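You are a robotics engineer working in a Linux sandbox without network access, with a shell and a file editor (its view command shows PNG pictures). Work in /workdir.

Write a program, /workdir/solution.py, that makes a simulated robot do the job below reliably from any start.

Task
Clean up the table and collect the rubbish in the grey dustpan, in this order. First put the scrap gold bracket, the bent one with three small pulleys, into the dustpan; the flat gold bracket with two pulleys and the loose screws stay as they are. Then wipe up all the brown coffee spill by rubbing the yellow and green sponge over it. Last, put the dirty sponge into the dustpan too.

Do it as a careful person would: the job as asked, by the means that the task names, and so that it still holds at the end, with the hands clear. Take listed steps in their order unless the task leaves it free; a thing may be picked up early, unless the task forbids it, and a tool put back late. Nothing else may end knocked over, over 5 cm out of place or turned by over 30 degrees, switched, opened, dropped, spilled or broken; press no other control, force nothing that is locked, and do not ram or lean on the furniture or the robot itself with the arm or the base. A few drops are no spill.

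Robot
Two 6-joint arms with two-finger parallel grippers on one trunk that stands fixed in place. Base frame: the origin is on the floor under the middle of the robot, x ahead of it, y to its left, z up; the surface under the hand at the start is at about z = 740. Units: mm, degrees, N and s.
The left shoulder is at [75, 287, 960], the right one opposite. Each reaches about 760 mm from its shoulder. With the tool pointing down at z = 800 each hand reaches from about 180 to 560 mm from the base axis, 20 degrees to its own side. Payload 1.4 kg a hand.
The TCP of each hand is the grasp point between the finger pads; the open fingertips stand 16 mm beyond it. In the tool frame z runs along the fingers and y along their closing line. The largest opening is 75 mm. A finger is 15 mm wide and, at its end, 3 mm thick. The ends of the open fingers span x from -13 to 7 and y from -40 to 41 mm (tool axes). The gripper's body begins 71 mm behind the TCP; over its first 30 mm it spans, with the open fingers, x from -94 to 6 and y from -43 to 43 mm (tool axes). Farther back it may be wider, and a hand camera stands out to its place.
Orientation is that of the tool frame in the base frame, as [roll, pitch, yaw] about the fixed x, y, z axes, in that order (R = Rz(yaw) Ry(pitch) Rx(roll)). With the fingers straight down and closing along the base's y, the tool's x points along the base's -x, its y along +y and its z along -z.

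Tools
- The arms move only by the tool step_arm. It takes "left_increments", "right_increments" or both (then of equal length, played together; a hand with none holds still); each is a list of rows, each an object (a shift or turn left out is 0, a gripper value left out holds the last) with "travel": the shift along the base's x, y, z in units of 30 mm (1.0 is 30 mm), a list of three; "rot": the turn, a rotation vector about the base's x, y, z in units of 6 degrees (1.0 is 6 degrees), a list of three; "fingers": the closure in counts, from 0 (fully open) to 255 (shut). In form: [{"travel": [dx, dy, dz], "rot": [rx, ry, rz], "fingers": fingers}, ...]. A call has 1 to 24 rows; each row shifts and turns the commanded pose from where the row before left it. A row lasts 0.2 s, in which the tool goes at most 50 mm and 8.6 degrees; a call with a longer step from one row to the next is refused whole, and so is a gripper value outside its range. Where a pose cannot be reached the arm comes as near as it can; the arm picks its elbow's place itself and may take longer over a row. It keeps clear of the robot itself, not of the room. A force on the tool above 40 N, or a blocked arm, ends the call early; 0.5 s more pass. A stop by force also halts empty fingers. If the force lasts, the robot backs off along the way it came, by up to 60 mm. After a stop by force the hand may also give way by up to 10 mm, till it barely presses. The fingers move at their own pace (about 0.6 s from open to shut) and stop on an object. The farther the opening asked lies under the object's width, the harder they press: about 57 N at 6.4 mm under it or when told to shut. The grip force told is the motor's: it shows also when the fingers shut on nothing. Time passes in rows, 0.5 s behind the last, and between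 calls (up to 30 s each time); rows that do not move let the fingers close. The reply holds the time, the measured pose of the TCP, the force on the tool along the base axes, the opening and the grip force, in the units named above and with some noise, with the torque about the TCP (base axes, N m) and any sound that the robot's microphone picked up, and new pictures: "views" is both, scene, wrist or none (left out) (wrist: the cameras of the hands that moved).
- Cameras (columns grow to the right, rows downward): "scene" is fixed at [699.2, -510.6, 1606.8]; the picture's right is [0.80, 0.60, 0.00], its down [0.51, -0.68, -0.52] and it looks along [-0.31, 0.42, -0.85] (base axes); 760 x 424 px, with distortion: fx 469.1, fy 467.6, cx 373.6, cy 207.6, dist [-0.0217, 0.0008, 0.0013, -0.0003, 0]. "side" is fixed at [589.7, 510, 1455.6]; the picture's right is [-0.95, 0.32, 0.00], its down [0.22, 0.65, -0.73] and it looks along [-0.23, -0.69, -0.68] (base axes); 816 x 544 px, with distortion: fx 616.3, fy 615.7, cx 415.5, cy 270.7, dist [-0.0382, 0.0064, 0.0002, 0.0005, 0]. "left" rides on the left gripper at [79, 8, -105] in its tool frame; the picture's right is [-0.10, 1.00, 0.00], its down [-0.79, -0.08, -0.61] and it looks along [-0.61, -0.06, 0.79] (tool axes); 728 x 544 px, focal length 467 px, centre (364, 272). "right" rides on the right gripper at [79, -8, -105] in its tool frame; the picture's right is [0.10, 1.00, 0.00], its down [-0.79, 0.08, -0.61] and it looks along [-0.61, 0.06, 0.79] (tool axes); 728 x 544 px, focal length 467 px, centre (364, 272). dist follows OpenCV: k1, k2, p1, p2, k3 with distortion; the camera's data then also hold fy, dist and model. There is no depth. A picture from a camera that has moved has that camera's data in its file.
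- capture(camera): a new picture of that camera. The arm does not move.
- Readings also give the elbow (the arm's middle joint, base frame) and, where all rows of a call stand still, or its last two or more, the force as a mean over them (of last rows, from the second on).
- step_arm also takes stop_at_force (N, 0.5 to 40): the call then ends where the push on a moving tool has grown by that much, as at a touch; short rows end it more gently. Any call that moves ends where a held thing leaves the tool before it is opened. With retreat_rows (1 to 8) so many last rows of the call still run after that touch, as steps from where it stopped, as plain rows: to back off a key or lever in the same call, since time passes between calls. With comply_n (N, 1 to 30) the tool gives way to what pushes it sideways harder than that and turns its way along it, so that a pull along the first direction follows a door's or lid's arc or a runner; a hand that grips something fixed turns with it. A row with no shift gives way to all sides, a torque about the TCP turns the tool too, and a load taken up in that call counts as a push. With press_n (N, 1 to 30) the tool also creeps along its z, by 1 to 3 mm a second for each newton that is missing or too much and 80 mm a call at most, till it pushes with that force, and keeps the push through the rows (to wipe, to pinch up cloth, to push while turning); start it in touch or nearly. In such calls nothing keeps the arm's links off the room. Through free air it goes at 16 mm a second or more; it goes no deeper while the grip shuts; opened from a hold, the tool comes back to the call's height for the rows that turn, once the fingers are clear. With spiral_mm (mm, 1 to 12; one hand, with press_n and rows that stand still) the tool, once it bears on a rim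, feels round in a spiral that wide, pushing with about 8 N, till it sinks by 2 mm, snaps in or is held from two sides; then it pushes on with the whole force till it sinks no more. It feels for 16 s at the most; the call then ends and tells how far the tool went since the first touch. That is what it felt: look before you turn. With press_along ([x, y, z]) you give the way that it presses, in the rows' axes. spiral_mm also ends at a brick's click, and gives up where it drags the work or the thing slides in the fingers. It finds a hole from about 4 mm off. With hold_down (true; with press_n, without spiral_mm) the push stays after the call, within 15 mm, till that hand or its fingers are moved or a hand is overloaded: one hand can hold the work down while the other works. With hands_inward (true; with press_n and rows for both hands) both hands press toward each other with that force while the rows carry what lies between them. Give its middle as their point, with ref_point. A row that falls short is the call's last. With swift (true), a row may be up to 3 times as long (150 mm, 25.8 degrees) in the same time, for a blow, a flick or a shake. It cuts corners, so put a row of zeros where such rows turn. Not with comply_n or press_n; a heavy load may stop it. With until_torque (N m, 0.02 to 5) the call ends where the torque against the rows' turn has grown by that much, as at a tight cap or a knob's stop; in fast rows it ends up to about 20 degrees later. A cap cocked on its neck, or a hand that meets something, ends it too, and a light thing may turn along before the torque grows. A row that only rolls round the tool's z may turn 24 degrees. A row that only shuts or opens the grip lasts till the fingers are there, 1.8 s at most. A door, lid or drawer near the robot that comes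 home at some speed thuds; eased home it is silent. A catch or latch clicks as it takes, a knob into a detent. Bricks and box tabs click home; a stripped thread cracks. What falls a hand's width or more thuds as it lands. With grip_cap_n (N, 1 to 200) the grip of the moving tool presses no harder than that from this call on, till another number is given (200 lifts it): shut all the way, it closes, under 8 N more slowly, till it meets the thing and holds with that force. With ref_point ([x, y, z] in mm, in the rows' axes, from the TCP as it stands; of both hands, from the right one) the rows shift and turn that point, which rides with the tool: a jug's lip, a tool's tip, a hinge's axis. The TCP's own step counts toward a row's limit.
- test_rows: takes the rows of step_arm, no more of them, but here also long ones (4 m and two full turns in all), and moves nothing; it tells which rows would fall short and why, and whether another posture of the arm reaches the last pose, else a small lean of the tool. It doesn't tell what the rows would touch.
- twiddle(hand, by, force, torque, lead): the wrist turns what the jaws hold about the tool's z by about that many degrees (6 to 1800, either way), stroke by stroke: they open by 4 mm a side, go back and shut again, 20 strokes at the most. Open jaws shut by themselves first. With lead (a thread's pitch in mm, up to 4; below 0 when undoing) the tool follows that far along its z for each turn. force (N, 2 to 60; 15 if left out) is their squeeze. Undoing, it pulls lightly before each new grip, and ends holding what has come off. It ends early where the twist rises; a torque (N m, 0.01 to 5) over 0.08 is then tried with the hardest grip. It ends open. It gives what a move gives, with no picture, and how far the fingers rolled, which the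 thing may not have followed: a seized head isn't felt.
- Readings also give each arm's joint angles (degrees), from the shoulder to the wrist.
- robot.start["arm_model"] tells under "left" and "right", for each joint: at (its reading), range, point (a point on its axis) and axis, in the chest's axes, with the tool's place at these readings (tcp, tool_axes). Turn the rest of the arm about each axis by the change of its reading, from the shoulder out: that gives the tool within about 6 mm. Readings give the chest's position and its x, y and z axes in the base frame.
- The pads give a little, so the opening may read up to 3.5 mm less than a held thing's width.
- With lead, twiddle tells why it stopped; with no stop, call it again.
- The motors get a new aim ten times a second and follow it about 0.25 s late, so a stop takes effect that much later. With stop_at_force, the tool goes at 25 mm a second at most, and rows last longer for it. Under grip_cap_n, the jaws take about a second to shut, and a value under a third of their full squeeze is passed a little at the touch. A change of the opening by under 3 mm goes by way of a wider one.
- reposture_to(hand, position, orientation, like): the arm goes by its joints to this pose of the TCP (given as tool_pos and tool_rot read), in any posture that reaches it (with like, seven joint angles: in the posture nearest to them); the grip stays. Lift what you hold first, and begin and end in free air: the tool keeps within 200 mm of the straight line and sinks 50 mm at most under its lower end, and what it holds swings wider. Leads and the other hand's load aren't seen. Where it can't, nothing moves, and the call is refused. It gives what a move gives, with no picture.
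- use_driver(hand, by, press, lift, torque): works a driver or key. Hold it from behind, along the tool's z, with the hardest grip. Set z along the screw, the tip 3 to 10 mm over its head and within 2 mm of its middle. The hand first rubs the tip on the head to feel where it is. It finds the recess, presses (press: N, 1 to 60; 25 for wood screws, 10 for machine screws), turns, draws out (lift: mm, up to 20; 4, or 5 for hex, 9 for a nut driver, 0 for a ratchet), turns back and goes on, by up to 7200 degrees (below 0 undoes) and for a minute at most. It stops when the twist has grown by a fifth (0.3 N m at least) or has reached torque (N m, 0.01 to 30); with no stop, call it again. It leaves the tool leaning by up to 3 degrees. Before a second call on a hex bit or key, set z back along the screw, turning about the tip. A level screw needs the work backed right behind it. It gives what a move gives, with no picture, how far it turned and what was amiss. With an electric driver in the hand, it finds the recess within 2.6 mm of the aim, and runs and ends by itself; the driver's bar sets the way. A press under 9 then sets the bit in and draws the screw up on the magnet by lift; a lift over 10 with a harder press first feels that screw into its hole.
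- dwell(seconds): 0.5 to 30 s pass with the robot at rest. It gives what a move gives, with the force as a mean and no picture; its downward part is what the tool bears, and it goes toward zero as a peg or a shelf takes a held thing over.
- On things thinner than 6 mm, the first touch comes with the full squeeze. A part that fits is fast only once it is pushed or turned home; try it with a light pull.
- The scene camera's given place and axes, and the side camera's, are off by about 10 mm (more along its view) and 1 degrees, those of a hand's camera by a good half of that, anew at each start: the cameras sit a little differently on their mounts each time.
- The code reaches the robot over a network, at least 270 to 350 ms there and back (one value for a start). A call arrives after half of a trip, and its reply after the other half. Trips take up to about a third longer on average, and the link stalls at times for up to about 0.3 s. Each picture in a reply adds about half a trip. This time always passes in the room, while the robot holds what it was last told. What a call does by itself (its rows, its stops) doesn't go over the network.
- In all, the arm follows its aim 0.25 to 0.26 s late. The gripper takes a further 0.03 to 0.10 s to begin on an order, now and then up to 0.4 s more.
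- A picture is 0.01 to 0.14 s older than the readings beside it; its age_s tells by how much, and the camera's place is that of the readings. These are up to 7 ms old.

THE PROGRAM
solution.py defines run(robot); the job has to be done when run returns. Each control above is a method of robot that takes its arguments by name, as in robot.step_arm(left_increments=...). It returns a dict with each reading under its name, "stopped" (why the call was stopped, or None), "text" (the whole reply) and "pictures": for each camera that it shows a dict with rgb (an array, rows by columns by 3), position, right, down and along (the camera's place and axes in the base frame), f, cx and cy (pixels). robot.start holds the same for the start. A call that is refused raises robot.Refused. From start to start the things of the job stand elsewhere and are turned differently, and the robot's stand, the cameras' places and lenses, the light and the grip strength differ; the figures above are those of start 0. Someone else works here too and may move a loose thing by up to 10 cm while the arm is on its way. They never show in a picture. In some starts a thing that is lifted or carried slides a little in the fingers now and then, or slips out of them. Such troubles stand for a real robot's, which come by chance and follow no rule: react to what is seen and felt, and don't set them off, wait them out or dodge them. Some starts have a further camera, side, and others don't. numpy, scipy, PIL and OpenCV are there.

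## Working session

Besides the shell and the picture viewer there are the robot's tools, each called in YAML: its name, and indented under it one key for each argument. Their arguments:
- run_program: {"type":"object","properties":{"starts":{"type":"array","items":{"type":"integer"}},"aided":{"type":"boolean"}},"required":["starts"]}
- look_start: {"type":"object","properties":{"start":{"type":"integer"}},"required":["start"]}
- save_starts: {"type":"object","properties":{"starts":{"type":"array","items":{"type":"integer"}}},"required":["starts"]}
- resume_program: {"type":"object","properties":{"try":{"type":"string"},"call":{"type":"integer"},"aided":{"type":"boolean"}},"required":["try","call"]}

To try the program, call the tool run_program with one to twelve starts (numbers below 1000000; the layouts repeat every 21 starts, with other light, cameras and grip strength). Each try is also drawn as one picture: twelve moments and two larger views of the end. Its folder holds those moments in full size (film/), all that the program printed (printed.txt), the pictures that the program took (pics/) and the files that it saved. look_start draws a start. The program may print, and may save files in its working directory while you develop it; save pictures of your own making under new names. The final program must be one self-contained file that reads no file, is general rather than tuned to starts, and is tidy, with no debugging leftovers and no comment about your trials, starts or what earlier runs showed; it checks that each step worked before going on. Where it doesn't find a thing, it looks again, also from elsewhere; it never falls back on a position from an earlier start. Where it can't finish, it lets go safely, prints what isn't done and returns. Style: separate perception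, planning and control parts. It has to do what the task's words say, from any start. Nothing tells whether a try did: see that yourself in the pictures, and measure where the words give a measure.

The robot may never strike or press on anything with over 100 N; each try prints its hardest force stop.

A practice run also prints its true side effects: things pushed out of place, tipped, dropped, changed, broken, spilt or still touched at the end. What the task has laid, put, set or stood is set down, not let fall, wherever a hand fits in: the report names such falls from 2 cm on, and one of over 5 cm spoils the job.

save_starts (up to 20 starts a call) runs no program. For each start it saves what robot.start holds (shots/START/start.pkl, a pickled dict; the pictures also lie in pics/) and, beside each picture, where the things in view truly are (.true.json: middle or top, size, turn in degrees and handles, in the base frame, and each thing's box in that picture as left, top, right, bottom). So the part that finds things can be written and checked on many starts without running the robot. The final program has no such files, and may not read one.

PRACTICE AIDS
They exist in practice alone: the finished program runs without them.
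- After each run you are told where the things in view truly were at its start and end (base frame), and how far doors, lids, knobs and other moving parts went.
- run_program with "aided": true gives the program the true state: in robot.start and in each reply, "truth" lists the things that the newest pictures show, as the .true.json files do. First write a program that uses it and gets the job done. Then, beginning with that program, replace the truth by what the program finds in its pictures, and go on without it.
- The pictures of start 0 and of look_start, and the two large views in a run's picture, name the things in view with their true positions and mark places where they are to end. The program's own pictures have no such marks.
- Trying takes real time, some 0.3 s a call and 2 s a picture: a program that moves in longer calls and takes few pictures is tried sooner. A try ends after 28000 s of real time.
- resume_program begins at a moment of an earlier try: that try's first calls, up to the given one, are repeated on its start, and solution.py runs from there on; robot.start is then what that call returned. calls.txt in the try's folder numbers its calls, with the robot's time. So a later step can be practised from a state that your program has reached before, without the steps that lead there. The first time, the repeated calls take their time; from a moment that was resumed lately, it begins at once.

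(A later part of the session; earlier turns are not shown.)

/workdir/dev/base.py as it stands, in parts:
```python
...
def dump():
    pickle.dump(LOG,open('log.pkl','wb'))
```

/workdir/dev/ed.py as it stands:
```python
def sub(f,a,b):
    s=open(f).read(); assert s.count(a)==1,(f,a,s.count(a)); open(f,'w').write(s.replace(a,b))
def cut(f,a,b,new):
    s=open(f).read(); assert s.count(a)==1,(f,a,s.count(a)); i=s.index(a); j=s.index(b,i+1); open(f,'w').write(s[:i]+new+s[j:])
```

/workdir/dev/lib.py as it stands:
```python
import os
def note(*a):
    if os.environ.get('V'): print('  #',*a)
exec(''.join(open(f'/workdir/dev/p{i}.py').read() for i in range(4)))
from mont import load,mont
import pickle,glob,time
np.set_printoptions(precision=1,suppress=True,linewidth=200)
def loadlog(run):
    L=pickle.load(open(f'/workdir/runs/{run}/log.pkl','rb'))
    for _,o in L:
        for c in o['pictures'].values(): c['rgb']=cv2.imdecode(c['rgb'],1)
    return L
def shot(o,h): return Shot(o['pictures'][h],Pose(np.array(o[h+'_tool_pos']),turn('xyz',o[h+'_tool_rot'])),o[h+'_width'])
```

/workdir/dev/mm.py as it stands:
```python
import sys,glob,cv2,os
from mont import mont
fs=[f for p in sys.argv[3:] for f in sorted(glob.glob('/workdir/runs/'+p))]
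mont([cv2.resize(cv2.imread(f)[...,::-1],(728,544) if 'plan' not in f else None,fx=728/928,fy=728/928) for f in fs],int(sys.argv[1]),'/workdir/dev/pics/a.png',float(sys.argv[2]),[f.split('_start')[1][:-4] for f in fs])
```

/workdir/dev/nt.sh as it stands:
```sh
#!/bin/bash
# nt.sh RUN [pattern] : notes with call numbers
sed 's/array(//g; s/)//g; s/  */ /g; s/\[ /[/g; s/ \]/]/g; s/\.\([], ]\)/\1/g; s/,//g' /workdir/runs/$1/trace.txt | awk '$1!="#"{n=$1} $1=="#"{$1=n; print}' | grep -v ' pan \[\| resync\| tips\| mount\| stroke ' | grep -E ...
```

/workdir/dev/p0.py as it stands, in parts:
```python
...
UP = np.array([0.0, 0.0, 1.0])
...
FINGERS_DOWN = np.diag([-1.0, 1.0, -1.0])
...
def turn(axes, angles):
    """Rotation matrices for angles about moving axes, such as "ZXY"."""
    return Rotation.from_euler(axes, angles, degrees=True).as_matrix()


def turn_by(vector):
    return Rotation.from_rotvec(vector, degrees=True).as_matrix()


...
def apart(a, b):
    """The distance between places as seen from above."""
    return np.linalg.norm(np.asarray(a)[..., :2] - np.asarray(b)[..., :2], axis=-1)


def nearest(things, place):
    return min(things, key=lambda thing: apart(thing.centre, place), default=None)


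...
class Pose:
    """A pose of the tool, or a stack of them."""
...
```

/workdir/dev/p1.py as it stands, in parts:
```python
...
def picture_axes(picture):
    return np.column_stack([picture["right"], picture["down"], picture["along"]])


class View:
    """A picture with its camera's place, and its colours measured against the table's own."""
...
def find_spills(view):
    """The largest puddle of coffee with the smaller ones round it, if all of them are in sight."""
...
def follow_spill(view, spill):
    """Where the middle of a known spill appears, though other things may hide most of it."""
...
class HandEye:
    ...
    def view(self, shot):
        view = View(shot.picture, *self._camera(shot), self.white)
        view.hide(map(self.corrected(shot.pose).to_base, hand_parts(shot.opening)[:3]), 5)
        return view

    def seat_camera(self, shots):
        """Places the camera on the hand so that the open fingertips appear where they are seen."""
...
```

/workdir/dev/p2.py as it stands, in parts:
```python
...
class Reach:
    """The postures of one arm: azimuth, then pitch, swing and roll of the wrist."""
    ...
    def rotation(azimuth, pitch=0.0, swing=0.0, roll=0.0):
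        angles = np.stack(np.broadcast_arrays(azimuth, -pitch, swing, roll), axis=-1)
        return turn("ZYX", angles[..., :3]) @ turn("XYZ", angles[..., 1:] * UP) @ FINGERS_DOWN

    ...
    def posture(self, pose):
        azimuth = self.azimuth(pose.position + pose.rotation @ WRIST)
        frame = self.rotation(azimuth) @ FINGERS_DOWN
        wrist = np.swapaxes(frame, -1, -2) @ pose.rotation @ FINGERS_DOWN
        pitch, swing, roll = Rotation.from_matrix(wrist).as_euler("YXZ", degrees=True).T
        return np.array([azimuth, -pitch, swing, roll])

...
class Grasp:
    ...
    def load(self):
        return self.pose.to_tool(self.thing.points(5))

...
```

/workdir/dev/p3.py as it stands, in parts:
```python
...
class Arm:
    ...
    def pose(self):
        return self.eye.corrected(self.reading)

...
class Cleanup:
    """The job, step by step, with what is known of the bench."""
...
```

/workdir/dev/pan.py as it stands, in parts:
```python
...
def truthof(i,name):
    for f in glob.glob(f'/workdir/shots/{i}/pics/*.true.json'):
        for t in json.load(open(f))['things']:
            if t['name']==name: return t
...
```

run_program:
  starts: [59,61,57]

```text
start 59: the program ran to its end; ended at 536 s after 310 calls; force stops 0; side effects: none; picture: runs/024_start59/film.png
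truly, at the start (base frame, mm): three pulley bracket middle [621.0, -182.0, 753.0], turned 11.0 degrees; dustpan middle [445.0, -232.0, 772.0], turned -90.0 degrees; sponge middle [380.0, 150.0, 756.0]; dial cord pulley middle [599.0, -185.0, 744.0], turned to 0.0 degrees (shut 0.0, open 360.0); dial cord pulley middle [620.0, -191.0, 756.0], turned to -0.0 degrees (shut 0.0, open 360.0); dial cord pulley middle [615.0, -182.0, 747.0], turned to -0.0 degrees (shut 0.0, open 360.0); dial cord pulley middle [620.0, 122.0, 749.0], turned to -0.0 degrees (shut 0.0, open 360.0); snapped dial cord middle [647.0, -46.0, 751.0]; split washer middle [629.0, -16.0, 740.0], turned -28.0 degrees; two pulley bracket middle [630.0, 110.0, 746.0], turned -90.0 degrees; sorting tray middle [628.0, -335.0, 750.0], turned -90.0 degrees
truly, at the end (base frame, mm): three pulley bracket middle [389.0, -256.0, 757.0], turned 53.0 degrees; dustpan middle [450.0, -231.0, 772.0], turned -90.0 degrees; sponge middle [483.0, -260.0, 760.0]; dial cord pulley middle [393.0, -264.0, 760.0], turned to 73.7 degrees (shut 0.0, open 360.0); dial cord pulley middle [374.0, -272.0, 748.0], turned to -0.6 degrees (shut 0.0, open 360.0); dial cord pulley middle [384.0, -260.0, 751.0], turned to 0.0 degrees (shut 0.0, open 360.0); cross screwdriver middle [605.0, 360.0, 755.0], turned -82.0 degrees; parts scale tare button middle [414.0, 645.0, 759.0], slid to -0.0 (shut 0.0, open 2.0); sorting tray middle [628.0, -335.0, 750.0], turned -90.0 degrees
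truly, parts that move: dial cord pulley turns from 0 (shut) to 360 (open) degrees: 0 at the start, 0 to 0 on the way, 0 at the end; dial cord pulley turns from 0 (shut) to 360 (open) degrees: -0 at the start, -0 to -0 on the way, -0 at the end; dial cord pulley turns from 0 (shut) to 360 (open) degrees: -0 at the start, -0 to -0 on the way, -0 at the end; dial cord pulley turns from 0 (shut) to 360 (open) degrees: -0 at the start, -0 to -0 on the way, -0 at the end; dial cord pulley turns from 0 (shut) to 360 (open) degrees: -0 at the start, -0 to -0 on the way, -0 at the end; dial cord pulley turns from 0 (shut) to 360 (open) degrees: -0 at the start, -0 to 73.7 on the way, -0 at the end; parts scale tare button slides from 0 (shut) to 2 (open) mm: -0 at the start, -0 to -0 on the way, -0 at the end; dial cord pulley turns from 0 (shut) to 360 (open) degrees: 71.3 at the start, 71.3 to 71.7 on the way, 71.7 at the end
TROUBLE the bracket is no longer where it was seen
TROUBLE the bracket is no longer where it was seen
TROUBLE some coffee is left on the table
TROUBLE the fingers missed the sponge
Done: the bracket and the sponge lie in the dustpan and the coffee is wiped up.

start 61: the program ran to its end; ended at 359 s after 211 calls; force stops 0; side effects: none; picture: runs/024_start61/film.png
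truly, at the start (base frame, mm): three pulley bracket middle [602.0, -179.0, 753.0], turned 77.0 degrees; dustpan middle [395.0, -232.0, 772.0], turned -90.0 degrees; sponge middle [346.0, 137.0, 756.0]; dial cord pulley middle [570.0, 122.0, 749.0], turned to -0.0 degrees (shut 0.0, open 360.0); 13 mm flat washer middle [573.0, 29.0, 740.0], turned -39.0 degrees; two pulley bracket middle [580.0, 110.0, 746.0], turned -90.0 degrees; dial pointer carriage middle [588.0, 79.0, 747.0], turned -86.0 degrees; split washer middle [579.0, -16.0, 740.0], turned -28.0 degrees; dial cord pulley middle [596.0, -200.0, 744.0], turned to 0.0 degrees (shut 0.0, open 360.0); dial cord pulley middle [609.0, -184.0, 756.0], turned to -0.0 degrees (shut 0.0, open 360.0); dial cord pulley middle [600.0, 101.0, 749.0], turned to -0.0 degrees (shut 0.0, open 360.0); snapped dial cord middle [597.0, -46.0, 751.0]; 12.8 mm crowned washer middle [611.0, 48.0, 740.0], turned -73.0 degrees; sorting tray middle [578.0, -335.0, 750.0], turned -90.0 degrees; 12.8 mm crowned washer middle [614.0, -4.0, 740.0], turned -56.0 degrees; dial cord spring middle [614.0, -27.0, 742.0], turned -19.0 degrees
truly, at the end (base frame, mm): three pulley bracket middle [437.0, -199.0, 757.0], turned 103.0 degrees; dustpan middle [393.0, -158.0, 772.0], turned -94.0 degrees; sponge middle [358.0, -196.0, 760.0]; dial cord pulley middle [440.0, -220.0, 748.0], turned to 0.2 degrees (shut 0.0, open 360.0); dial cord pulley middle [446.0, -200.0, 760.0], turned to 18.8 degrees (shut 0.0, open 360.0); cross screwdriver middle [555.0, 360.0, 755.0], turned -82.0 degrees; sorting tray middle [578.0, -335.0, 750.0], turned -90.0 degrees; dial cord pulley middle [570.0, 122.0, 749.0], turned to -0.0 degrees (shut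 0.0, open 360.0); two pulley bracket middle [580.0, 110.0, 746.0], turned -90.0 degrees; dial cord pulley middle [600.0, 101.0, 749.0], turned to -0.0 degrees (shut 0.0, open 360.0); 8 mm pan head screw middle [556.0, 53.0, 746.0], turned 52.0 degrees; 12.2 mm crowned washer middle [557.0, 52.0, 743.0], turned -19.0 degrees
truly, parts that move: dial cord pulley turns from 0 (shut) to 360 (open) degrees: -0 at the start, -0 to -0 on the way, -0 at the end; dial cord pulley turns from 0 (shut) to 360 (open) degrees: 0 at the start, 0 to 0 on the way, 0 at the end; dial cord pulley turns from 0 (shut) to 360 (open) degrees: -0 at the start, -0 to -0 on the way, -0 at the end; dial cord pulley turns from 0 (shut) to 360 (open) degrees: -0 at the start, -0 to -0 on the way, -0 at the end; dial cord pulley turns from 0 (shut) to 360 (open) degrees: -0 at the start, -0 to -0 on the way, -0 at the end; receiver power button slides from 0 (shut) to 2 (open) mm: -0 at the start, -0 to -0 on the way, -0 at the end; dial cord pulley turns from 0 (shut) to 360 (open) degrees: -0 at the start, -0 to -0 on the way, -0 at the end; dial cord pulley turns from 0 (shut) to 360 (open) degrees: 18.2 at the start, 18.2 to 18.2 on the way, 18.2 at the end
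TROUBLE some coffee is left on the table
Done: the bracket and the sponge lie in the dustpan and the coffee is wiped up.

start 57: the program ran to its end; ended at 313 s after 183 calls; force stops 0; side effects: none; picture: runs/024_start57/film.png
truly, at the start (base frame, mm): three pulley bracket middle [568.0, -143.0, 753.0], turned -123.0 degrees; dustpan middle [373.0, -339.0, 772.0], turned 98.0 degrees; sponge middle [480.0, 141.0, 756.0]; dial cord pulley middle [570.0, 122.0, 749.0], turned to -0.0 degrees (shut 0.0, open 360.0); two pulley bracket middle [580.0, 110.0, 746.0], turned -90.0 degrees; dial pointer carriage middle [588.0, 79.0, 747.0], turned -86.0 degrees; dial cord pulley middle [600.0, 101.0, 749.0], turned to -0.0 degrees (shut 0.0, open 360.0); 12.8 mm crowned washer middle [611.0, 48.0, 740.0], turned -73.0 degrees; snapped dial cord middle [597.0, -46.0, 751.0]; pulled tuning knob middle [580.0, -600.0, 749.0], turned -90.0 degrees; 12.8 mm crowned washer middle [614.0, -4.0, 740.0], turned -56.0 degrees; dial cord pulley middle [563.0, -136.0, 756.0], turned to -0.0 degrees (shut 0.0, open 360.0); dial cord spring middle [614.0, -27.0, 742.0], turned -19.0 degrees; pulled tone knob middle [565.0, -655.0, 749.0], turned -10.0 degrees; 12.4 mm flat washer middle [633.0, 43.0, 740.0], turned -90.0 degrees
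truly, at the end (base frame, mm): three pulley bracket middle [418.0, -291.0, 757.0], turned 179.0 degrees; dustpan middle [373.0, -339.0, 772.0], turned 98.0 degrees; sponge middle [321.0, -303.0, 760.0]; dial cord pulley middle [421.0, -283.0, 760.0], turned to 46.8 degrees (shut 0.0, open 360.0); dial cord pulley middle [423.0, -292.0, 751.0], turned to 0.0 degrees (shut 0.0, open 360.0); dial cord pulley middle [439.0, -293.0, 748.0], turned to -0.4 degrees (shut 0.0, open 360.0); cross screwdriver middle [555.0, 360.0, 755.0], turned -82.0 degrees; sorting tray middle [578.0, -335.0, 750.0], turned -90.0 degrees; parts scale tare button middle [364.0, 645.0, 759.0], slid to -0.0 (shut 0.0, open 2.0); dial cord pulley middle [570.0, 122.0, 749.0], turned to -0.0 degrees (shut 0.0, open 360.0); pliers middle [622.0, 403.0, 748.0], turned 105.0 degrees; receiver power button middle [652.0, 455.0, 790.0], slid to -0.0 (shut 0.0, open 2.0); two pulley bracket middle [580.0, 110.0, 746.0], turned -90.0 degrees; receiver band knob middle [688.0, 346.0, 790.0], turned to 0.0 degrees (shut 0.0, open 120.0); 5 mm pan head screw middle [554.0, 59.0, 742.0], turned -162.0 degrees; 7 mm pan head screw middle [549.0, 53.0, 742.0], turned 179.0 degrees
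truly, parts that move: dial cord pulley turns from 0 (shut) to 360 (open) degrees: -0 at the start, -0 to -0 on the way, -0 at the end; dial cord pulley turns from 0 (shut) to 360 (open) degrees: -0 at the start, -0 to -0 on the way, -0 at the end; dial cord pulley turns from 0 (shut) to 360 (open) degrees: -0 at the start, -0 to -0 on the way, -0 at the end; dial cord pulley turns from 0 (shut) to 360 (open) degrees: 0 at the start, 0 to 0 on the way, 0 at the end; dial cord pulley turns from 0 (shut) to 360 (open) degrees: -0 at the start, -0 to 46.8 on the way, 46.8 at the end; parts scale tare button slides from 0 (shut) to 2 (open) mm: -0 at the start, -0 to -0 on the way, -0 at the end; receiver power button slides from 0 (shut) to 2 (open) mm: -0 at the start, -0 to -0 on the way, -0 at the end; receiver band knob turns from 0 (shut) to 120 (open) degrees: 0 at the start, 0 to 0 on the way, 0 at the end
Done: the bracket and the sponge lie in the dustpan and the coffee is wiped up.
```

```bash
cd /workdir/dev; ./nt.sh 024_start59 'tilt|pan|plan|TROUBLE|stains|wipe|set down|servo|examine|touch|miss|held|DOUBT' 200; echo; ./nt.sh 024_start61 'tilt|pan|TROUBLE|stains|wipe|set down|DOUBT' 200
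```

```text
[485.4 tilt [1.4 -1.3 -0.7] shift [1.9 8.7 0] [-1.4 -3 2.6 2.6 -1 -0.7 -0.1 1.1]
[504.5 tilt [0 4 0.1] shift [-0 -19.3 0] [5.1 -3.7 -3.3 6.3 -0 -1.3 -1.8 -1.3]
22 pan ([448.1 -232.5 740] 270 0 True
27 bracket examine ([625.4 -202.5 753.5] -9 [63.6 29.6 27] True
27 plan right bracket open 56.0 cost 24.45 at [619.9 -201.7 761.5] posture [15 28.5 -12.7 -6.4] zxy [3.3 -8 -30] thing yaw -8.73 slack 32.18
31 bracket servo ([642.9 -194.1 752.6] -14 [63.6 29.6 27] True
38 touch 11.78 -0.88
39 bracket servo ([656.7 -191.3 737.4] -15 [63.6 29.6 27] True
39 TROUBLE the bracket is no longer where it was seen
44 bracket examine ([626.5 -205.6 753.5] -8 [64.2 29.9 27] True
44 plan right bracket open 56.0 cost 29.64 at [620.9 -206 761.5] posture [13.6 30.4 -5.9 5.8] zxy [15.6 -8 -30] thing yaw -8.42 slack 40.27
48 bracket servo ([798.7 -142.6 654.6] -103 [64.2 29.9 27] True
48 TROUBLE the bracket is no longer where it was seen
52 bracket examine ([623.9 -193.3 753.5] -12 [66.3 31.5 27] True
52 plan right bracket open 56.0 cost 28.46 at [618.6 -192.2 757.4] posture [14.8 27.3 -12.8 -23.3] zxy [-11.6 0 -30] thing yaw -11.6 slack 30.76
56 bracket servo ([621.2 -197.3 764.9] -8 [66.3 31.5 27] True
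64 touch 0.11 10.84
65 bracket servo ([617.1 -196.4 754.7] -8 [66.3 31.5 27] True
65 miss [-0.7 -0.3 0]
69 bracket held 0.33 w 26.5 None
69 plan right bracket open 56.0 cost 5.06 at [391.7 -278.5 757.9] posture [0.8 21.7 22.8 43.2] zxy [48.6 0.5 -31.1] thing yaw 51.83 slack 133.53
71 bracket held 0.34 w 26.5 None
81 set down -3.1
87 bracket examine ([387 -279.9 753.5] 34 [54.7 26.8 27] True
91 sponge examine ([377.5 158.2 756] -31 True
91 plan left sponge open 75.0 cost 24.45 at [373.2 160.8 764.4] posture [-25.3 17.9 -1.8 -5.5] zxy [-31 0 -18] thing yaw -31.02 slack 131.21
95 sponge servo ([381.3 154.8 756] -32 True
104 touch 0.22 0.0
105 sponge servo ([379.7 153.7 756] -32 True
105 miss [-0.9 -1.8 0]
110 sponge held 1.00 w 36.5 None
110 wipe 20.76 entry [464.7 29 768.8] [461.4 27.7 474.8 52.5 460.2 24.9 483 43.7 459.7 20.7 491.2 34.9] [-34.6 16.9 -3.3 -10.9]
112 sponge held 1.00 w 36.5 None
121 rub touch -2.6
141 plan left sponge open 75.0 cost 0.09 at [460.2 264.5 768.8] posture [-6.2 16.9 -2.9 -9.4] zxy [-16 0 -17.2] thing yaw -17.05 slack 153.86
143 sponge held 1.00 w 36.9 None
146 stains 80 1.0
146 TROUBLE some coffee is left on the table
146 plan left sponge open 75.0 cost 0.77 at [375.2 1.4 768.8] posture [-43.6 3.9 -16.7 -76.8] zxy [-121 0 -17.2] thing yaw -122.05 slack 76.18
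149 sponge held 1.00 w 36.9 None
158 set down -2.7
165 sponge examine ([361.8 2.5 756] 60 True
165 plan right sponge open 75.0 cost 106.52 at [363.9 -4.8 775] posture [39 18.3 22.3 13.8] zxy [59.9 16 -24] thing yaw 59.88 slack 90.0
169 sponge servo ([369.9 2.7 756] 59 True
178 touch 4.45 0.0
179 sponge servo ([365.6 0.6 756] 57 True
179 miss [-3.5 2.8 0]
187 TROUBLE the fingers missed the sponge
191 sponge examine ([359.2 10.4 756] 57 True
191 plan left sponge open 75.0 cost 13.39 at [363.1 13.1 769.1] posture [-47.2 -6.2 -7.8 -75.4] zxy [-122.6 -8 -6] thing yaw 57.43 slack 65.47
195 sponge servo ([361.5 11.3 756] 57 True
204 touch 1.18 0.0
205 sponge servo ([360.8 9.9 756] 57 True
205 miss [-2.1 0.9 0]
211 sponge held 1.00 w 36.5 None
211 wipe 1.26 entry [445 18 775.5] [444.1 4.9 467 -18.9 433.5 -0.5 456.4 -18.9 422.8 -6 445.7 -18.8] [-32.7 10.1 0.3 60.6]
213 sponge held 1.00 w 36.5 None
222 rub touch -2.3
242 plan left sponge open 75.0 cost 0.14 at [458 268.4 775.5] posture [-3.3 3 -9.6 -13.6] zxy [-17.5 -8.6 -5.2] thing yaw 162.13 slack 97.99
244 sponge held 1.00 w 36.1 None
247 stains 0 1.0
247 plan left sponge open 75.0 cost 0.1 at [401.1 30.5 775.5] posture [-36.8 3.6 -9.4 -10] zxy [-47.5 -8.6 -5.2] thing yaw 132.13 slack 59.67
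250 sponge held 1.00 w 36.1 None
259 set down -3.7
266 sponge examine ([397.5 26.2 756] 132 True
266 plan right sponge open 75.0 cost 11.89 at [400.4 22.9 763.6] posture [48.3 0.6 6 83.9] zxy [132.2 0 -6] thing yaw 132.21 slack 43.71
270 sponge servo ([398.7 24 756] 132 True
278 touch 7.66 0.0
279 sponge servo ([400.2 20.5 756] 133 True
279 miss [-2.8 3.6 0]
287 sponge held 1.00 w 36.8 None
287 plan right sponge open 75.0 cost 7.38 at [488 -278.4 769] posture [9 0.6 5.6 78] zxy [87.1 0.5 -5.6] thing yaw 88.01 slack 91.19
289 sponge held 0.99 w 36.8 None
302 set down -6.4
308 sponge examine ([482.5 -281.9 756] 86 True
310 final stains 0 1.0

[485.6 tilt [-2.1 0.9 4.1] shift [-4.3 -4.4 0] [0.8 1.2 -0.9 -0.5 -0.8 -1.4 0.9 0.7]
[481.6 tilt [-1.2 3.9 -1.3] shift [-2.4 -25.4 0] [6.8 -4.4 -4.4 7.5 -2 -2 -0.4 -1.1]
22 pan ([391.9 -166.9 740] 266 0 True
69 set down 0.2
102 wipe 60.37 entry [407.1 83.2 774] [383.5 38 431.2 34.7 380 38.2 427.6 34.9 376.5 38.5 424.1 35.2] [-22.6 8.6 -5.8 92]
140 stains 7 0.53
142 stains 162 0.22
144 stains 102 0.77
144 TROUBLE some coffee is left on the table
144 wipe 71.41 entry [444.4 73.9 774] [439 -2.9 436.9 -32.6 438.8 -5.5 437.1 -29.8 438.6 -8.2 437.1 -29.8] [-22.9 -0.7 -10.3 31.8]
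181 stains 0 0.56
183 stains 0 0.22
185 stains 0 0.81
201 set down 5.2
211 final stains 0 0.56
```

View /workdir/runs/024_start59/film.png

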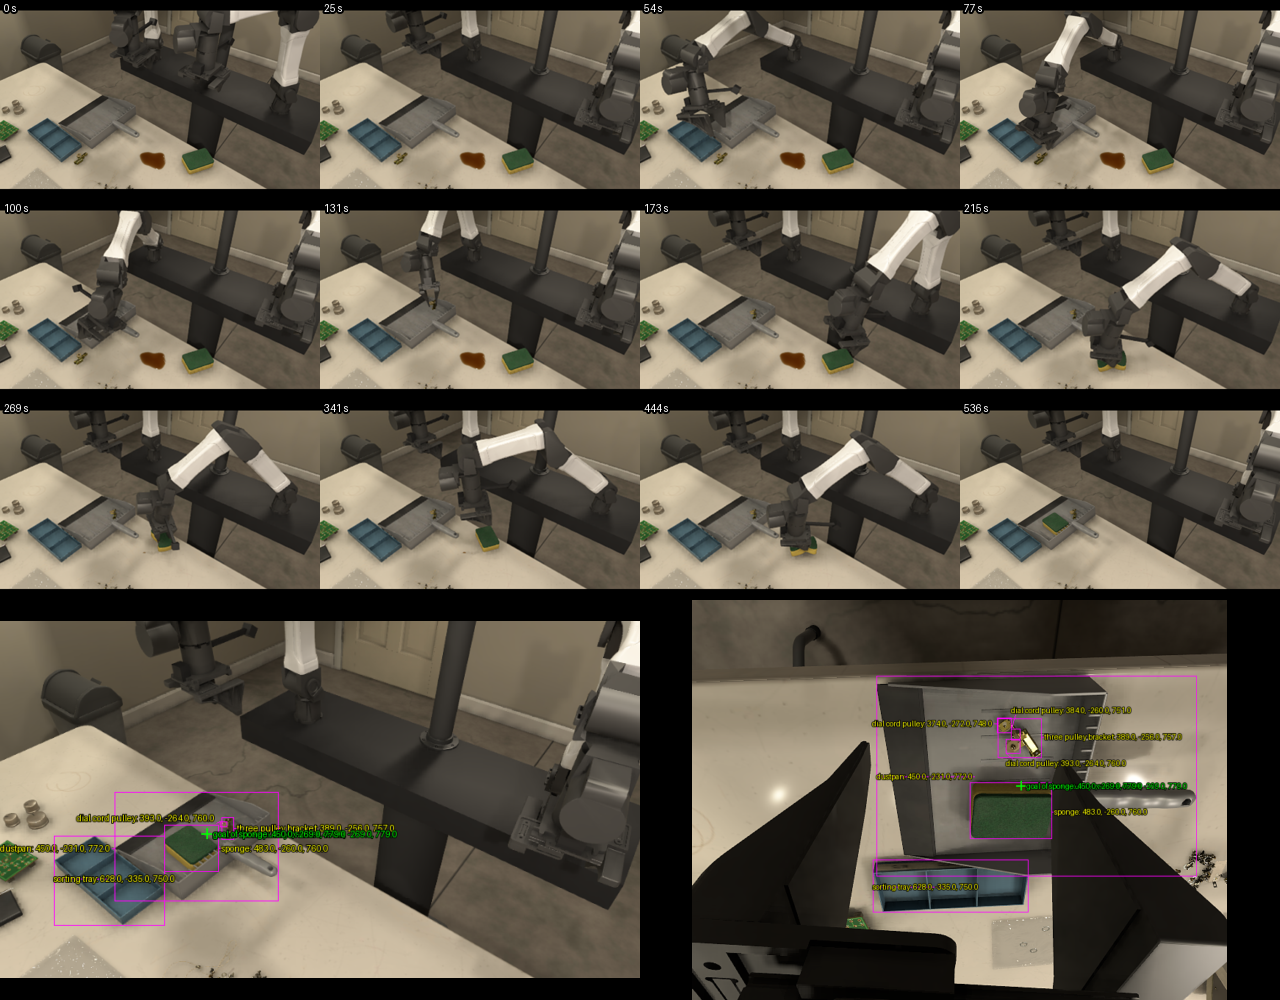

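```bash
cd /workdir/dev; ls ../runs/024_start59 | tr '\n' ' '; python mm.py 4 0.5 '024_start59/d00[1-9]*' '024_start59/d010*' '024_start59/d01[67]*'
```

```text
calls.txt d001_bracket_examine.jpg d002_plan.jpg d003_bracket_servo.jpg d004_bracket_servo.jpg d005_bracket_examine.jpg d006_plan.jpg d007_bracket_servo.jpg d008_bracket_examine.jpg d009_plan.jpg d010_bracket_servo.jpg d011_bracket_servo.jpg d012_bracket_held.jpg d013_plan.jpg d014_bracket_held.jpg d015_bracket_examine.jpg d016_sponge_examine.jpg d017_plan.jpg d018_sponge_servo.jpg d019_sponge_servo.jpg d020_sponge_held.jpg d021_sponge_held.jpg d022_plan.jpg d023_sponge_held.jpg d024_stains.jpg d025_plan.jpg d026_sponge_held.jpg d027_sponge_examine.jpg d028_plan.jpg d029_sponge_servo.jpg d030_sponge_servo.jpg d031_sponge_examine.jpg d032_plan.jpg d033_sponge_servo.jpg d034_sponge_servo.jpg d035_sponge_held.jpg d036_sponge_held.jpg d037_plan.jpg d038_sponge_held.jpg d039_stains.jpg d040_plan.jpg d041_sponge_held.jpg d042_sponge_examine.jpg d043_plan.jpg d044_sponge_servo.jpg d045_sponge_servo.jpg d046_sponge_held.jpg d047_plan.jpg d048_sponge_held.jpg d049_sponge_examine.jpg d050_final.jpg film film.png log.pkl pics printed.txt solution.py trace.txt 
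```

View /workdir/dev/pics/a.png

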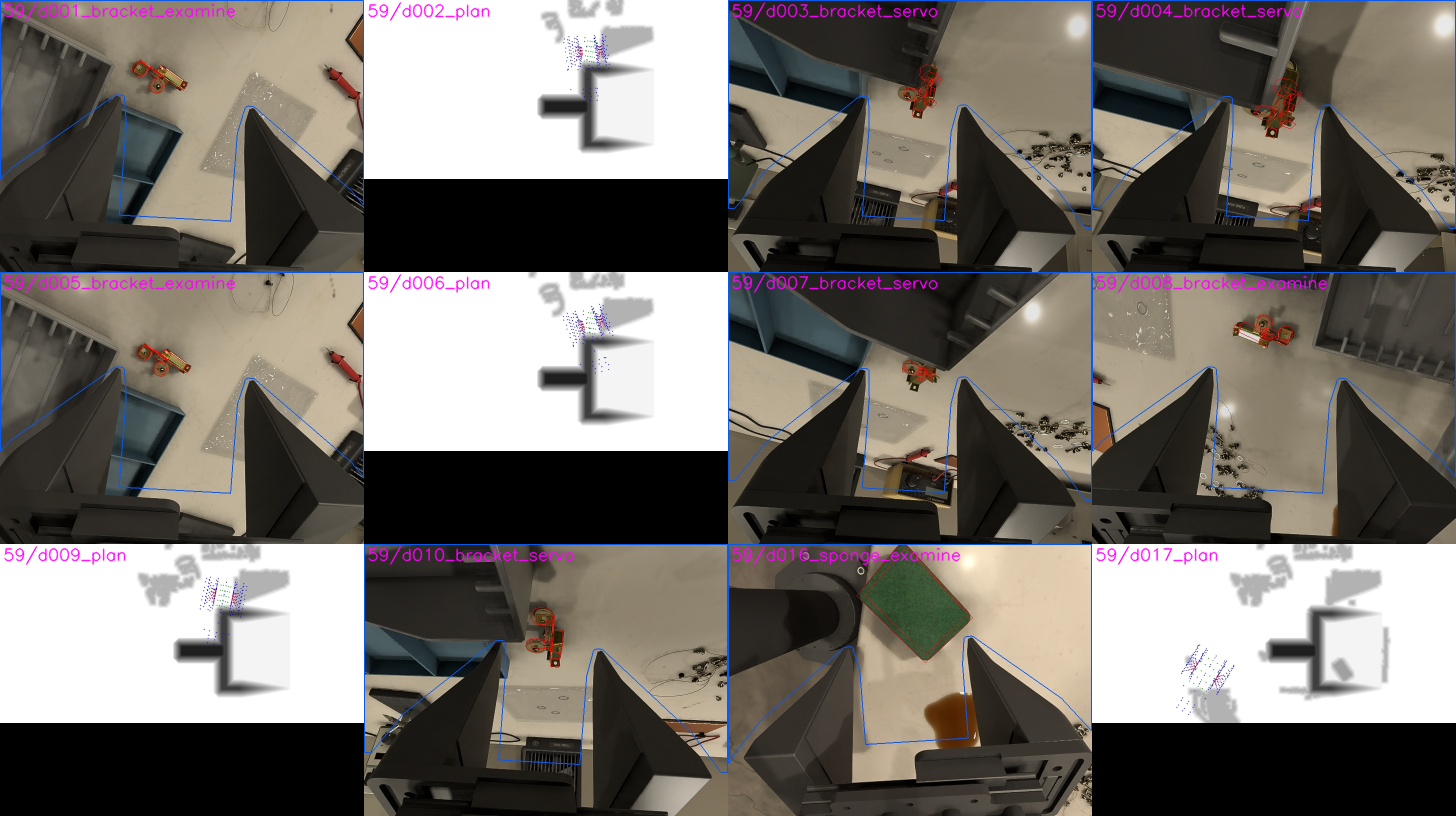

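```bash
cd /workdir/dev; cat pan.py | head -20; cat > f1.py <<'E'
# collect sightings (pixel, shot, truth) from logged runs
from lib import *
from pan import truthof
import sys,re,json
out={}
for d in sorted(glob.glob('/workdir/runs/0[12]*')):
    run=os.path.basename(d)
    if run[:3] in('010','011','014','016','017','019','020') or not os.path.exists(d+'/log.pkl'): continue
    L=loadlog(run); lay=int(run.split('start')[1])%21
    class R: start=L[0][1]
    if 'arm_model' not in R.start or R.start['t']>1: continue
    J=Cleanup(R); tb=np.array(truthof(lay,'three pulley bracket')['centre'],float); ts=np.array(truthof(lay,'sponge')['centre'],float); tr=truthof(lay,'sorting tray')['centre']
    tsp=np.array([tr[0]-628+462,tr[1]+335+18,740.])
    sp=[s for n in('side','scene') for c in [R.start['pictures'][n]] for s in find_spills(View(c,c['position'],picture_axes(c)))][-1]
    rec={}
    for arm in J.arms:
        h=arm.side; S=[shot(o,h) for k,o in L[1:] if h in o['pictures']]
        if len(S)<4: continue
        m0=arm.eye.mount.copy(); arm.eye.seat_camera(S[:4]); sight=[]
        for s in S[:4]:
            v=arm.eye.view(s); c=follow_spill(v,sp)
            if c is not None: sight.append(('spill',s.pose.position,s.pose.rotation,(c-v.origin)@s.pose.rotation,tsp))
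        for name,find,t in(('bracket',find_brackets,tb),('sponge',find_sponges,ts)):
            for s in S[4:(5 if name=='bracket' else 6)]:
                if s.pose.position[2]<820 or s.opening<70: continue
                v=arm.eye.view(s); b=nearest(find(v),t)
                if b and b.whole and apart(b.centre,t)<60: sight.append((name,s.pose.position,s.pose.rotation,(b.centre-v.origin)@s.pose.rotation,t)); break
        rec[h]=(arm.shoulder,m0,arm.eye.mount,sight)
    out[run]=rec
pickle.dump(out,open('sight.pkl','wb')); print(len(out))
E
time python f1.py
```

```text
from camerr import *
from scipy.optimize import minimize
from scipy.ndimage import map_coordinates
def truthof(i,name):
    for f in glob.glob(f'/workdir/shots/{i}/pics/*.true.json'):
        for t in json.load(open(f))['things']:
            if t['name']==name: return t
def edges(g):
    F,Wf,Lp,B,Wb,H,Hx,T,Tz,Rz,hw=g
    E=[[(F,-Wf,0),(F,Wf,0)],[(Lp,-Wf,3),(Lp,Wf,3)],[(B,-Wb,H),(B,Wb,H)],[(B,-Wb,0),(B,Wb,0)]]
    w=lambda x:Wb+(Wf-Wb)*(x-B)/(F-B)
    for s in (-1,1):
        E+=[[(F,s*Wf,0),(B,s*(Wb),0)],[(F,s*Wf,3),(Hx,s*w(Hx),H)],[(Hx,s*w(Hx),H),(B,s*Wb,H)],[(B,s*hw,Rz),(T,s*hw,Tz)]]
    return np.array(E,float)
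def show(g):
  ims=[]
  for i,cam in ((0,'side'),(5,'side'),(3,'scene'),(16,'scene'),(1,'right'),(21,'scene')):
    c=load(i)['pictures'][cam]; t=truthof(i,'dustpan')
    gr=np.log(cv2.GaussianBlur(c['rgb'].mean(2),(0,0),1.2)+5); gx=cv2.Sobel(gr,-1,1,0); gy=cv2.Sobel(gr,-1,0,1)
    def P(x):Traceback (most recent call last):
  File "/workdir/dev/f1.py", line 12, in <module>
    J=Cleanup(R); tb=np.array(truthof(lay,'three pulley bracket')['centre'],float); ts=np.array(truthof(lay,'sponge')['centre'],float); tr=truthof(lay,'sorting tray')['centre']
                                                                                                                                           ~~~~~~~~~~~~~~~~~~~~~~~~~~~^^^^^^^^^^
TypeError: 'NoneType' object is not subscriptable

real	0m8.061s
user	0m7.197s
sys	0m0.361s
```

```bash
cd /workdir/dev; python - <<'E'
from pan import truthof
import json
for i in range(21):
    print(i,[(truthof(j,n) or {}).get('centre') for n in('sorting tray','two pulley bracket') for j in (i,)], end=' ')
print(set(t['name'] for f in __import__('glob').glob('/workdir/shots/*/pics/*.true.json') for t in json.load(open(f))['things'] if 'screw' not in t['name'] and 'washer' not in t['name']))
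E
sed -i "s/tr=truthof(lay,'sorting tray')\['centre'\]/tr=truthof(lay,'two pulley bracket')['centre']/; s/tr\[0\]-628+462,tr\[1\]+335+18/tr[0]-630+462,tr[1]-110+18/" f1.py; time python f1.py
cat > f2.py <<'E'
from lib import *
D=pickle.load(open('sight.pkl','rb'))
def place(model,p,sh,mount,m0,s):
    name,P,Rm,ray,t=s; az=Reach(sh).posture(Pose(P,Rm))[0]; T=turn_by(p[:3]); Z=turn('Z',az)
    if 'base' in model: R2=T@Rm
    elif 'arm' in model: R2=Z@T@Z.T@Rm
    else: R2=Rm@T
    o=P+R2@mount; o=o-UP*(p[3] if 'z' in model else 0); r=R2@ray
    return (o+r*(t[2]-o[2])/r[2]-t)[:2]
for model in ('base','arm','tool','base z','arm z'):
    E={}
    for run,rec in D.items():
        for h,(sh,m0,m,S) in rec.items():
            sp=[s for s in S if s[0]=='spill']
            if len(sp)<4: continue
            def res(p):
                q=np.array([place(model,p,sh,m,m0,s) for s in sp]); return np.concatenate([((q-q.mean(0))/2).ravel(),p[:3]/6,p[3:]/5])
            f=least_squares(res,np.full(4,.1)); E.setdefault((h,'res'),[]).append([np.abs(f.fun[:8]).max()*2,f.x[3]])
            e0=place(model,f.x,sh,m,m0,sp[-1]); E.setdefault((h,'spill'),[]).append(e0)
            for s in S[4:]:
                e=place(model,f.x,sh,m,m0,s); E.setdefault((h,s[0]),[]).append(e); E.setdefault((h,s[0]+'-shift'),[]).append(e-e0)
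    print(model)
    for k in sorted(E):
        if len(E[k])>3: print('  ',k,len(E[k]),'mean',np.mean(E[k],0),'sd',np.std(E[k],0))
E
python f2.py
```

```text
0 [[628.0, -335.0, 750.0], [629.0, 110.0, 746.0]] 1 [None, None] 2 [None, [630.0, 110.0, 746.0]] 3 [[578.0, -385.0, 750.0], [580.0, 60.0, 746.0]] 4 [[628.0, -385.0, 750.0], [630.0, 60.0, 746.0]] 5 [[578.0, -385.0, 750.0], [580.0, 60.0, 746.0]] 6 [[578.0, -385.0, 750.0], [580.0, 60.0, 746.0]] 7 [[578.0, -335.0, 750.0], [580.0, 110.0, 746.0]] 8 [None, [630.0, 110.0, 746.0]] 9 [[628.0, -385.0, 750.0], [630.0, 60.0, 746.0]] 10 [[628.0, -385.0, 750.0], [630.0, 60.0, 746.0]] 11 [None, [579.0, 110.0, 746.0]] 12 [[628.0, -285.0, 750.0], [630.0, 160.0, 746.0]] 13 [None, [629.0, 110.0, 746.0]] 14 [None, [630.0, 60.0, 746.0]] 15 [[578.0, -335.0, 750.0], [579.0, 110.0, 746.0]] 16 [None, [630.0, 110.0, 746.0]] 17 [None, [630.0, 110.0, 746.0]] 18 [[628.0, -335.0, 750.0], [629.0, 110.0, 746.0]] 19 [[578.0, -335.0, 750.0], [580.0, 110.0, 746.0]] 20 [None, None] {'two pulley bracket', 'pulled tone knob', 'snapped dial cord', 'dial cord pulley', 'dustpan', 'three pulley bracket', 'dial cord spring', 'sorting tray', 'sponge', 'pulled tuning knob', 'dial pointer carriage', '6 mm hex nut'}Traceback (most recent call last):
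  File "/workdir/dev/f1.py", line 12, in <module>
    J=Cleanup(R); tb=np.array(truthof(lay,'three pulley bracket')['centre'],float); ts=np.array(truthof(lay,'sponge')['centre'],float); tr=truthof(lay,'two pulley bracket')['centre']
                                                                                                                                           ~~~~~~~~~~~~~~~~~~~~~~~~~~~~~~~~~^^^^^^^^^^
TypeError: 'NoneType' object is not subscriptable

real	0m14.427s
user	0m11.356s
sys	0m0.380s
Traceback (most recent call last):
  File "/workdir/dev/f2.py", line 2, in <module>
    D=pickle.load(open('sight.pkl','rb'))
                  ~~~~^^^^^^^^^^^^^^^^^^
FileNotFoundError: [Errno 2] No such file or directory: 'sight.pkl'
```

```bash
cd /workdir/dev; python - <<'E'
from ed import *
sub('f1.py',"tr=truthof(lay,'two pulley bracket')['centre']","tr=(truthof(lay,'two pulley bracket') or truthof(lay+21,'two pulley bracket') or {'centre':[630,60 if lay==1 else 110]})['centre']")
E
time python f1.py; python f2.py
```

```text
43
base
   ('left', 'res') 33 mean [3.6 0. ] sd [2.8 0. ]
   ('left', 'spill') 33 mean [-0.9 -6.1] sd [1.9 8.6]
   ('left', 'sponge') 23 mean [-4.  -4.5] sd [2.5 5.3]
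   ('left', 'sponge-shift') 23 mean [-2.8  1.3] sd [3.5 4.3]
   ('right', 'bracket') 32 mean [3.2 3.1] sd [3.5 4.7]
   ('right', 'bracket-shift') 32 mean [ 4.1 -2.2] sd [4.2 8.8]
   ('right', 'res') 32 mean [3. 0.] sd [2.5 0. ]
   ('right', 'spill') 32 mean [-0.9  5.3] sd [1.9 9.3]
arm
   ('left', 'res') 33 mean [2. 0.] sd [1.4 0. ]
   ('left', 'spill') 33 mean [-2.4 -4.4] sd [3.  6.4]
   ('left', 'sponge') 23 mean [-5.4 -3. ] sd [3.1 3.8]
   ('left', 'sponge-shift') 23 mean [-2.7  1.1] sd [2.3 3.2]
   ('right', 'bracket') 32 mean [1.6 2.4] sd [2.5 4. ]
   ('right', 'bracket-shift') 32 mean [ 3.  -2.4] sd [3.2 6.5]
   ('right', 'res') 32 mean [1.4 0. ] sd [0.8 0. ]
   ('right', 'spill') 32 mean [-1.4  4.8] sd [2.7 7.2]
tool
   ('left', 'res') 33 mean [3.7 0. ] sd [3. 0.]
   ('left', 'spill') 33 mean [-0.7 -5.7] sd [1.9 8.4]
   ('left', 'sponge') 23 mean [-2.5 -2.8] sd [2.5 4.9]
   ('left', 'sponge-shift') 23 mean [-1.5  2.5] sd [3.  4.4]
   ('right', 'bracket') 32 mean [1.7 3.2] sd [6.6 3.2]
   ('right', 'bracket-shift') 32 mean [ 2.6 -2.1] sd [7.1 8.3]
   ('right', 'res') 32 mean [3. 0.] sd [2.5 0. ]
   ('right', 'spill') 32 mean [-0.9  5.3] sd [2.  9.1]
base z
   ('left', 'res') 33 mean [ 1.9 -5. ] sd [1.5 7.7]
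   ('left', 'spill') 33 mean [ 0.3 -7.7] sd [ 3.  10.8]
   ('left', 'sponge') 23 mean [-4.1 -4.8] sd [3.  5.8]
   ('left', 'sponge-shift') 23 mean [-4.1  2.5] sd [4.  5.9]
   ('right', 'bracket') 32 mean [3.6 3.1] sd [4.7 5.3]
   ('right', 'bracket-shift') 32 mean [ 4.1 -2.9] sd [ 3.8 11. ]
   ('right', 'res') 32 mean [ 1.5 -1.5] sd [1.2 7.6]
   ('right', 'spill') 32 mean [-0.5  6. ] sd [ 3.6 11.9]
arm z
   ('left', 'res') 33 mean [ 1.  -3.5] sd [0.6 3.4]
   ('left', 'spill') 33 mean [-0.9 -5.9] sd [2.2 7.6]
   ('left', 'sponge') 23 mean [-4.6 -3.7] sd [2.6 4.5]
   ('left', 'sponge-shift') 23 mean [-3.3  1.9] sd [2.6 3.7]
   ('right', 'bracket') 32 mean [1.5 2.4] sd [2.5 4.4]
   ('right', 'bracket-shift') 32 mean [ 3.  -2.5] sd [3.1 7.3]
   ('right', 'res') 32 mean [ 0.8 -0. ] sd [0.4 3. ]
   ('right', 'spill') 32 mean [-1.5  4.9] sd [2.  8.6]
real	1m24.316s
user	1m8.246s
sys	0m1.183s
```

```bash
cd /workdir/dev; cat > f3.py <<'E'
from lib import *
D=pickle.load(open('sight.pkl','rb'))
def place(model,p,sh,mount,m0,s):
    name,P,Rm,ray,t=s; az,pi,sw,ro=Reach(sh).posture(Pose(P,Rm)); T=turn_by(p[:3]); Z=turn('Z',az)
    if 'arm' in model: R2=Z@T@Z.T@Rm
    if 'joint' in model: R2=Reach.rotation(az,pi+p[1],sw+p[0],ro+p[2])
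    if 'wrist' in model: W=Reach.rotation(az,pi)@FINGERS_DOWN; R2=W@T@W.T@Rm
    if 'L' in model: P=P+(Rm-R2)@[0,0,-float(model.split('L')[1])]
    o=P+R2@mount; o=o-UP*(p[3] if 'z' in model else 0); r=R2@ray
    return (o+r*(t[2]-o[2])/r[2]-t)[:2]
for model in ('arm','joint','wrist','arm z','joint z','arm z L40','arm z L-40','joint z L-40','joint z L-80'):
    E={}; X={}
    for run,rec in D.items():
        for h,(sh,m0,m,S) in rec.items():
            sp=[s for s in S if s[0]=='spill']
            if len(sp)<4: continue
            def res(p):
                q=np.array([place(model,p,sh,m,m0,s) for s in sp]); return np.concatenate([((q-q.mean(0))/1.5).ravel(),p[:3]/4,p[3:]/5])
            f=least_squares(res,np.full(4,.1)); E.setdefault((h,'res'),[]).append([np.abs(f.fun[:8]).max()*1.5,f.x[3]])
            e0=place(model,f.x,sh,m,m0,sp[-1]); E.setdefault((h,'spill'),[]).append(e0); X.setdefault(h,[]).append(np.r_[f.x,m-m0,e0])
            for s in S[4:]:
                e=place(model,f.x,sh,m,m0,s); E.setdefault((h,s[0]),[]).append(e)
    print(model,*[f'| {k[0][0]} {k[1]} {np.mean(E[k],0)}±{np.std(E[k],0)}' for k in sorted(E) if len(E[k])>3])
    if model=='arm z':
        for h in X: print(h,np.corrcoef(np.array(X[h]).T)[-2:,:-2],np.std(X[h],0))
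r=D['024_start59']['right']
for s in r[3]: print(s[1],Reach(r[0]).posture(Pose(s[1],s[2])))
E
python f3.py
```

```text
arm | l res [2. 0.]±[1.4 0. ] | l spill [-2.4 -4.4]±[2.9 6.4] | l sponge [-5.3 -3. ]±[3.  3.8] | r bracket [1.6 2.4]±[2.5 4. ] | r res [1.4 0. ]±[0.8 0. ] | r spill [-1.4  4.9]±[2.7 7.2]
joint | l res [1.9 0. ]±[1.4 0. ] | l spill [-2.3 -4.2]±[3.  6.4] | l sponge [-4.8 -2.2]±[3.4 4. ] | r bracket [1.6 2.5]±[3.  4.3] | r res [1.3 0. ]±[0.8 0. ] | r spill [-1.3  4.9]±[2.7 7.1]
wrist | l res [1.9 0. ]±[1.4 0. ] | l spill [-2.2 -4.2]±[3.1 6.4] | l sponge [-5.  -2.1]±[3.3 4.1] | r bracket [1.7 2.5]±[2.5 4.2] | r res [ 1.3 -0. ]±[0.8 0. ] | r spill [-1.3  4.9]±[2.7 7.1]
arm z | l res [ 0.8 -4.3]±[0.4 4.3] | l spill [-0.5 -6.2]±[2.1 8. ] | l sponge [-4.4 -3.9]±[2.6 4.8] | r bracket [1.5 2.4]±[2.7 4.5] | r res [ 0.8 -0.1]±[0.4 3.8] | r spill [-1.5  5. ]±[2.  8.9]
left [[-0.2 -0.2  0.6  0.4  0.4  0.  -0.1]
 [ 0.6 -1.   0.2  0.9 -0.3  0.1  0.4]] [1.8 2.6 1.7 4.3 4.6 3.8 4.9 2.1 8. ]
right [[ 0.3 -0.  -0.5 -0.2 -0.2  0.4  0.1]
 [ 0.5  0.9 -0.2 -0.9 -0.  -0.1  0. ]] [1.6 2.6 1.6 3.8 6.9 3.6 6.5 2.  8.9]
joint z | l res [ 0.8 -4.2]±[0.4 4.3] | l spill [-0.4 -6. ]±[2.2 8. ] | l sponge [-3.8 -3. ]±[2.9 5. ] | r bracket [1.5 2.5]±[3.1 4.9] | r res [ 0.8 -0. ]±[0.4 3.8] | r spill [-1.5  5. ]±[2.1 8.9]
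arm z L40 | l res [ 0.8 -4. ]±[0.4 3.6] | l spill [-1.7 -6.3]±[3.  7.3] | l sponge [-5.5 -4.3]±[3.4 4.5] | r bracket [1.1 1.6]±[3.  4.5] | r res [0.8 0.2]±[0.4 3.1] | r spill [-1.6  4.1]±[2.8 8. ]
arm z L-40 | l res [ 0.9 -4.7]±[0.5 5.1] | l spill [ 0.7 -6.1]±[2.9 8.8] | l sponge [-3.2 -3.4]±[2.8 5.3] | r bracket [2.1 3.2]±[3.7 4.7] | r res [ 0.8 -0.3]±[0.4 4.5] | r spill [-1.3  5.9]±[ 3.1 10. ]
joint z L-40 | l res [ 0.9 -4.6]±[0.5 5. ] | l spill [ 0.8 -5.9]±[3.  8.8] | l sponge [-2.8 -2.8]±[3.  5.5] | r bracket [2.  3.3]±[4. 5.] | r res [ 0.8 -0.3]±[0.4 4.5] | r spill [-1.3  5.9]±[ 3.1 10. ]
joint z L-80 | l res [ 0.9 -5. ]±[0.5 5.8] | l spill [ 2.  -5.9]±[4.8 9.7] | l sponge [-1.8 -2.6]±[4.1 6.2] | r bracket [2.6 4. ]±[5.6 5.3] | r res [ 0.9 -0.5]±[0.4 5.2] | r spill [-1.1  6.8]±[ 5.  11.2]
[ 451.8 -118.5  972.1] [24.9 15.4  3.2 13. ]
[312.8  54.6 972. ] [ 54.5  14.6  -3.9 -15.1]
[413.5  -7.8 899.3] [39.6 10.7 -0.4 -1.1]
[442.8  16.  842.5] [39.6 10.7 -0.4 -1.1]
[ 596.1 -188.   880.2] [  2.4  21.6  17.6 -68.7]
```

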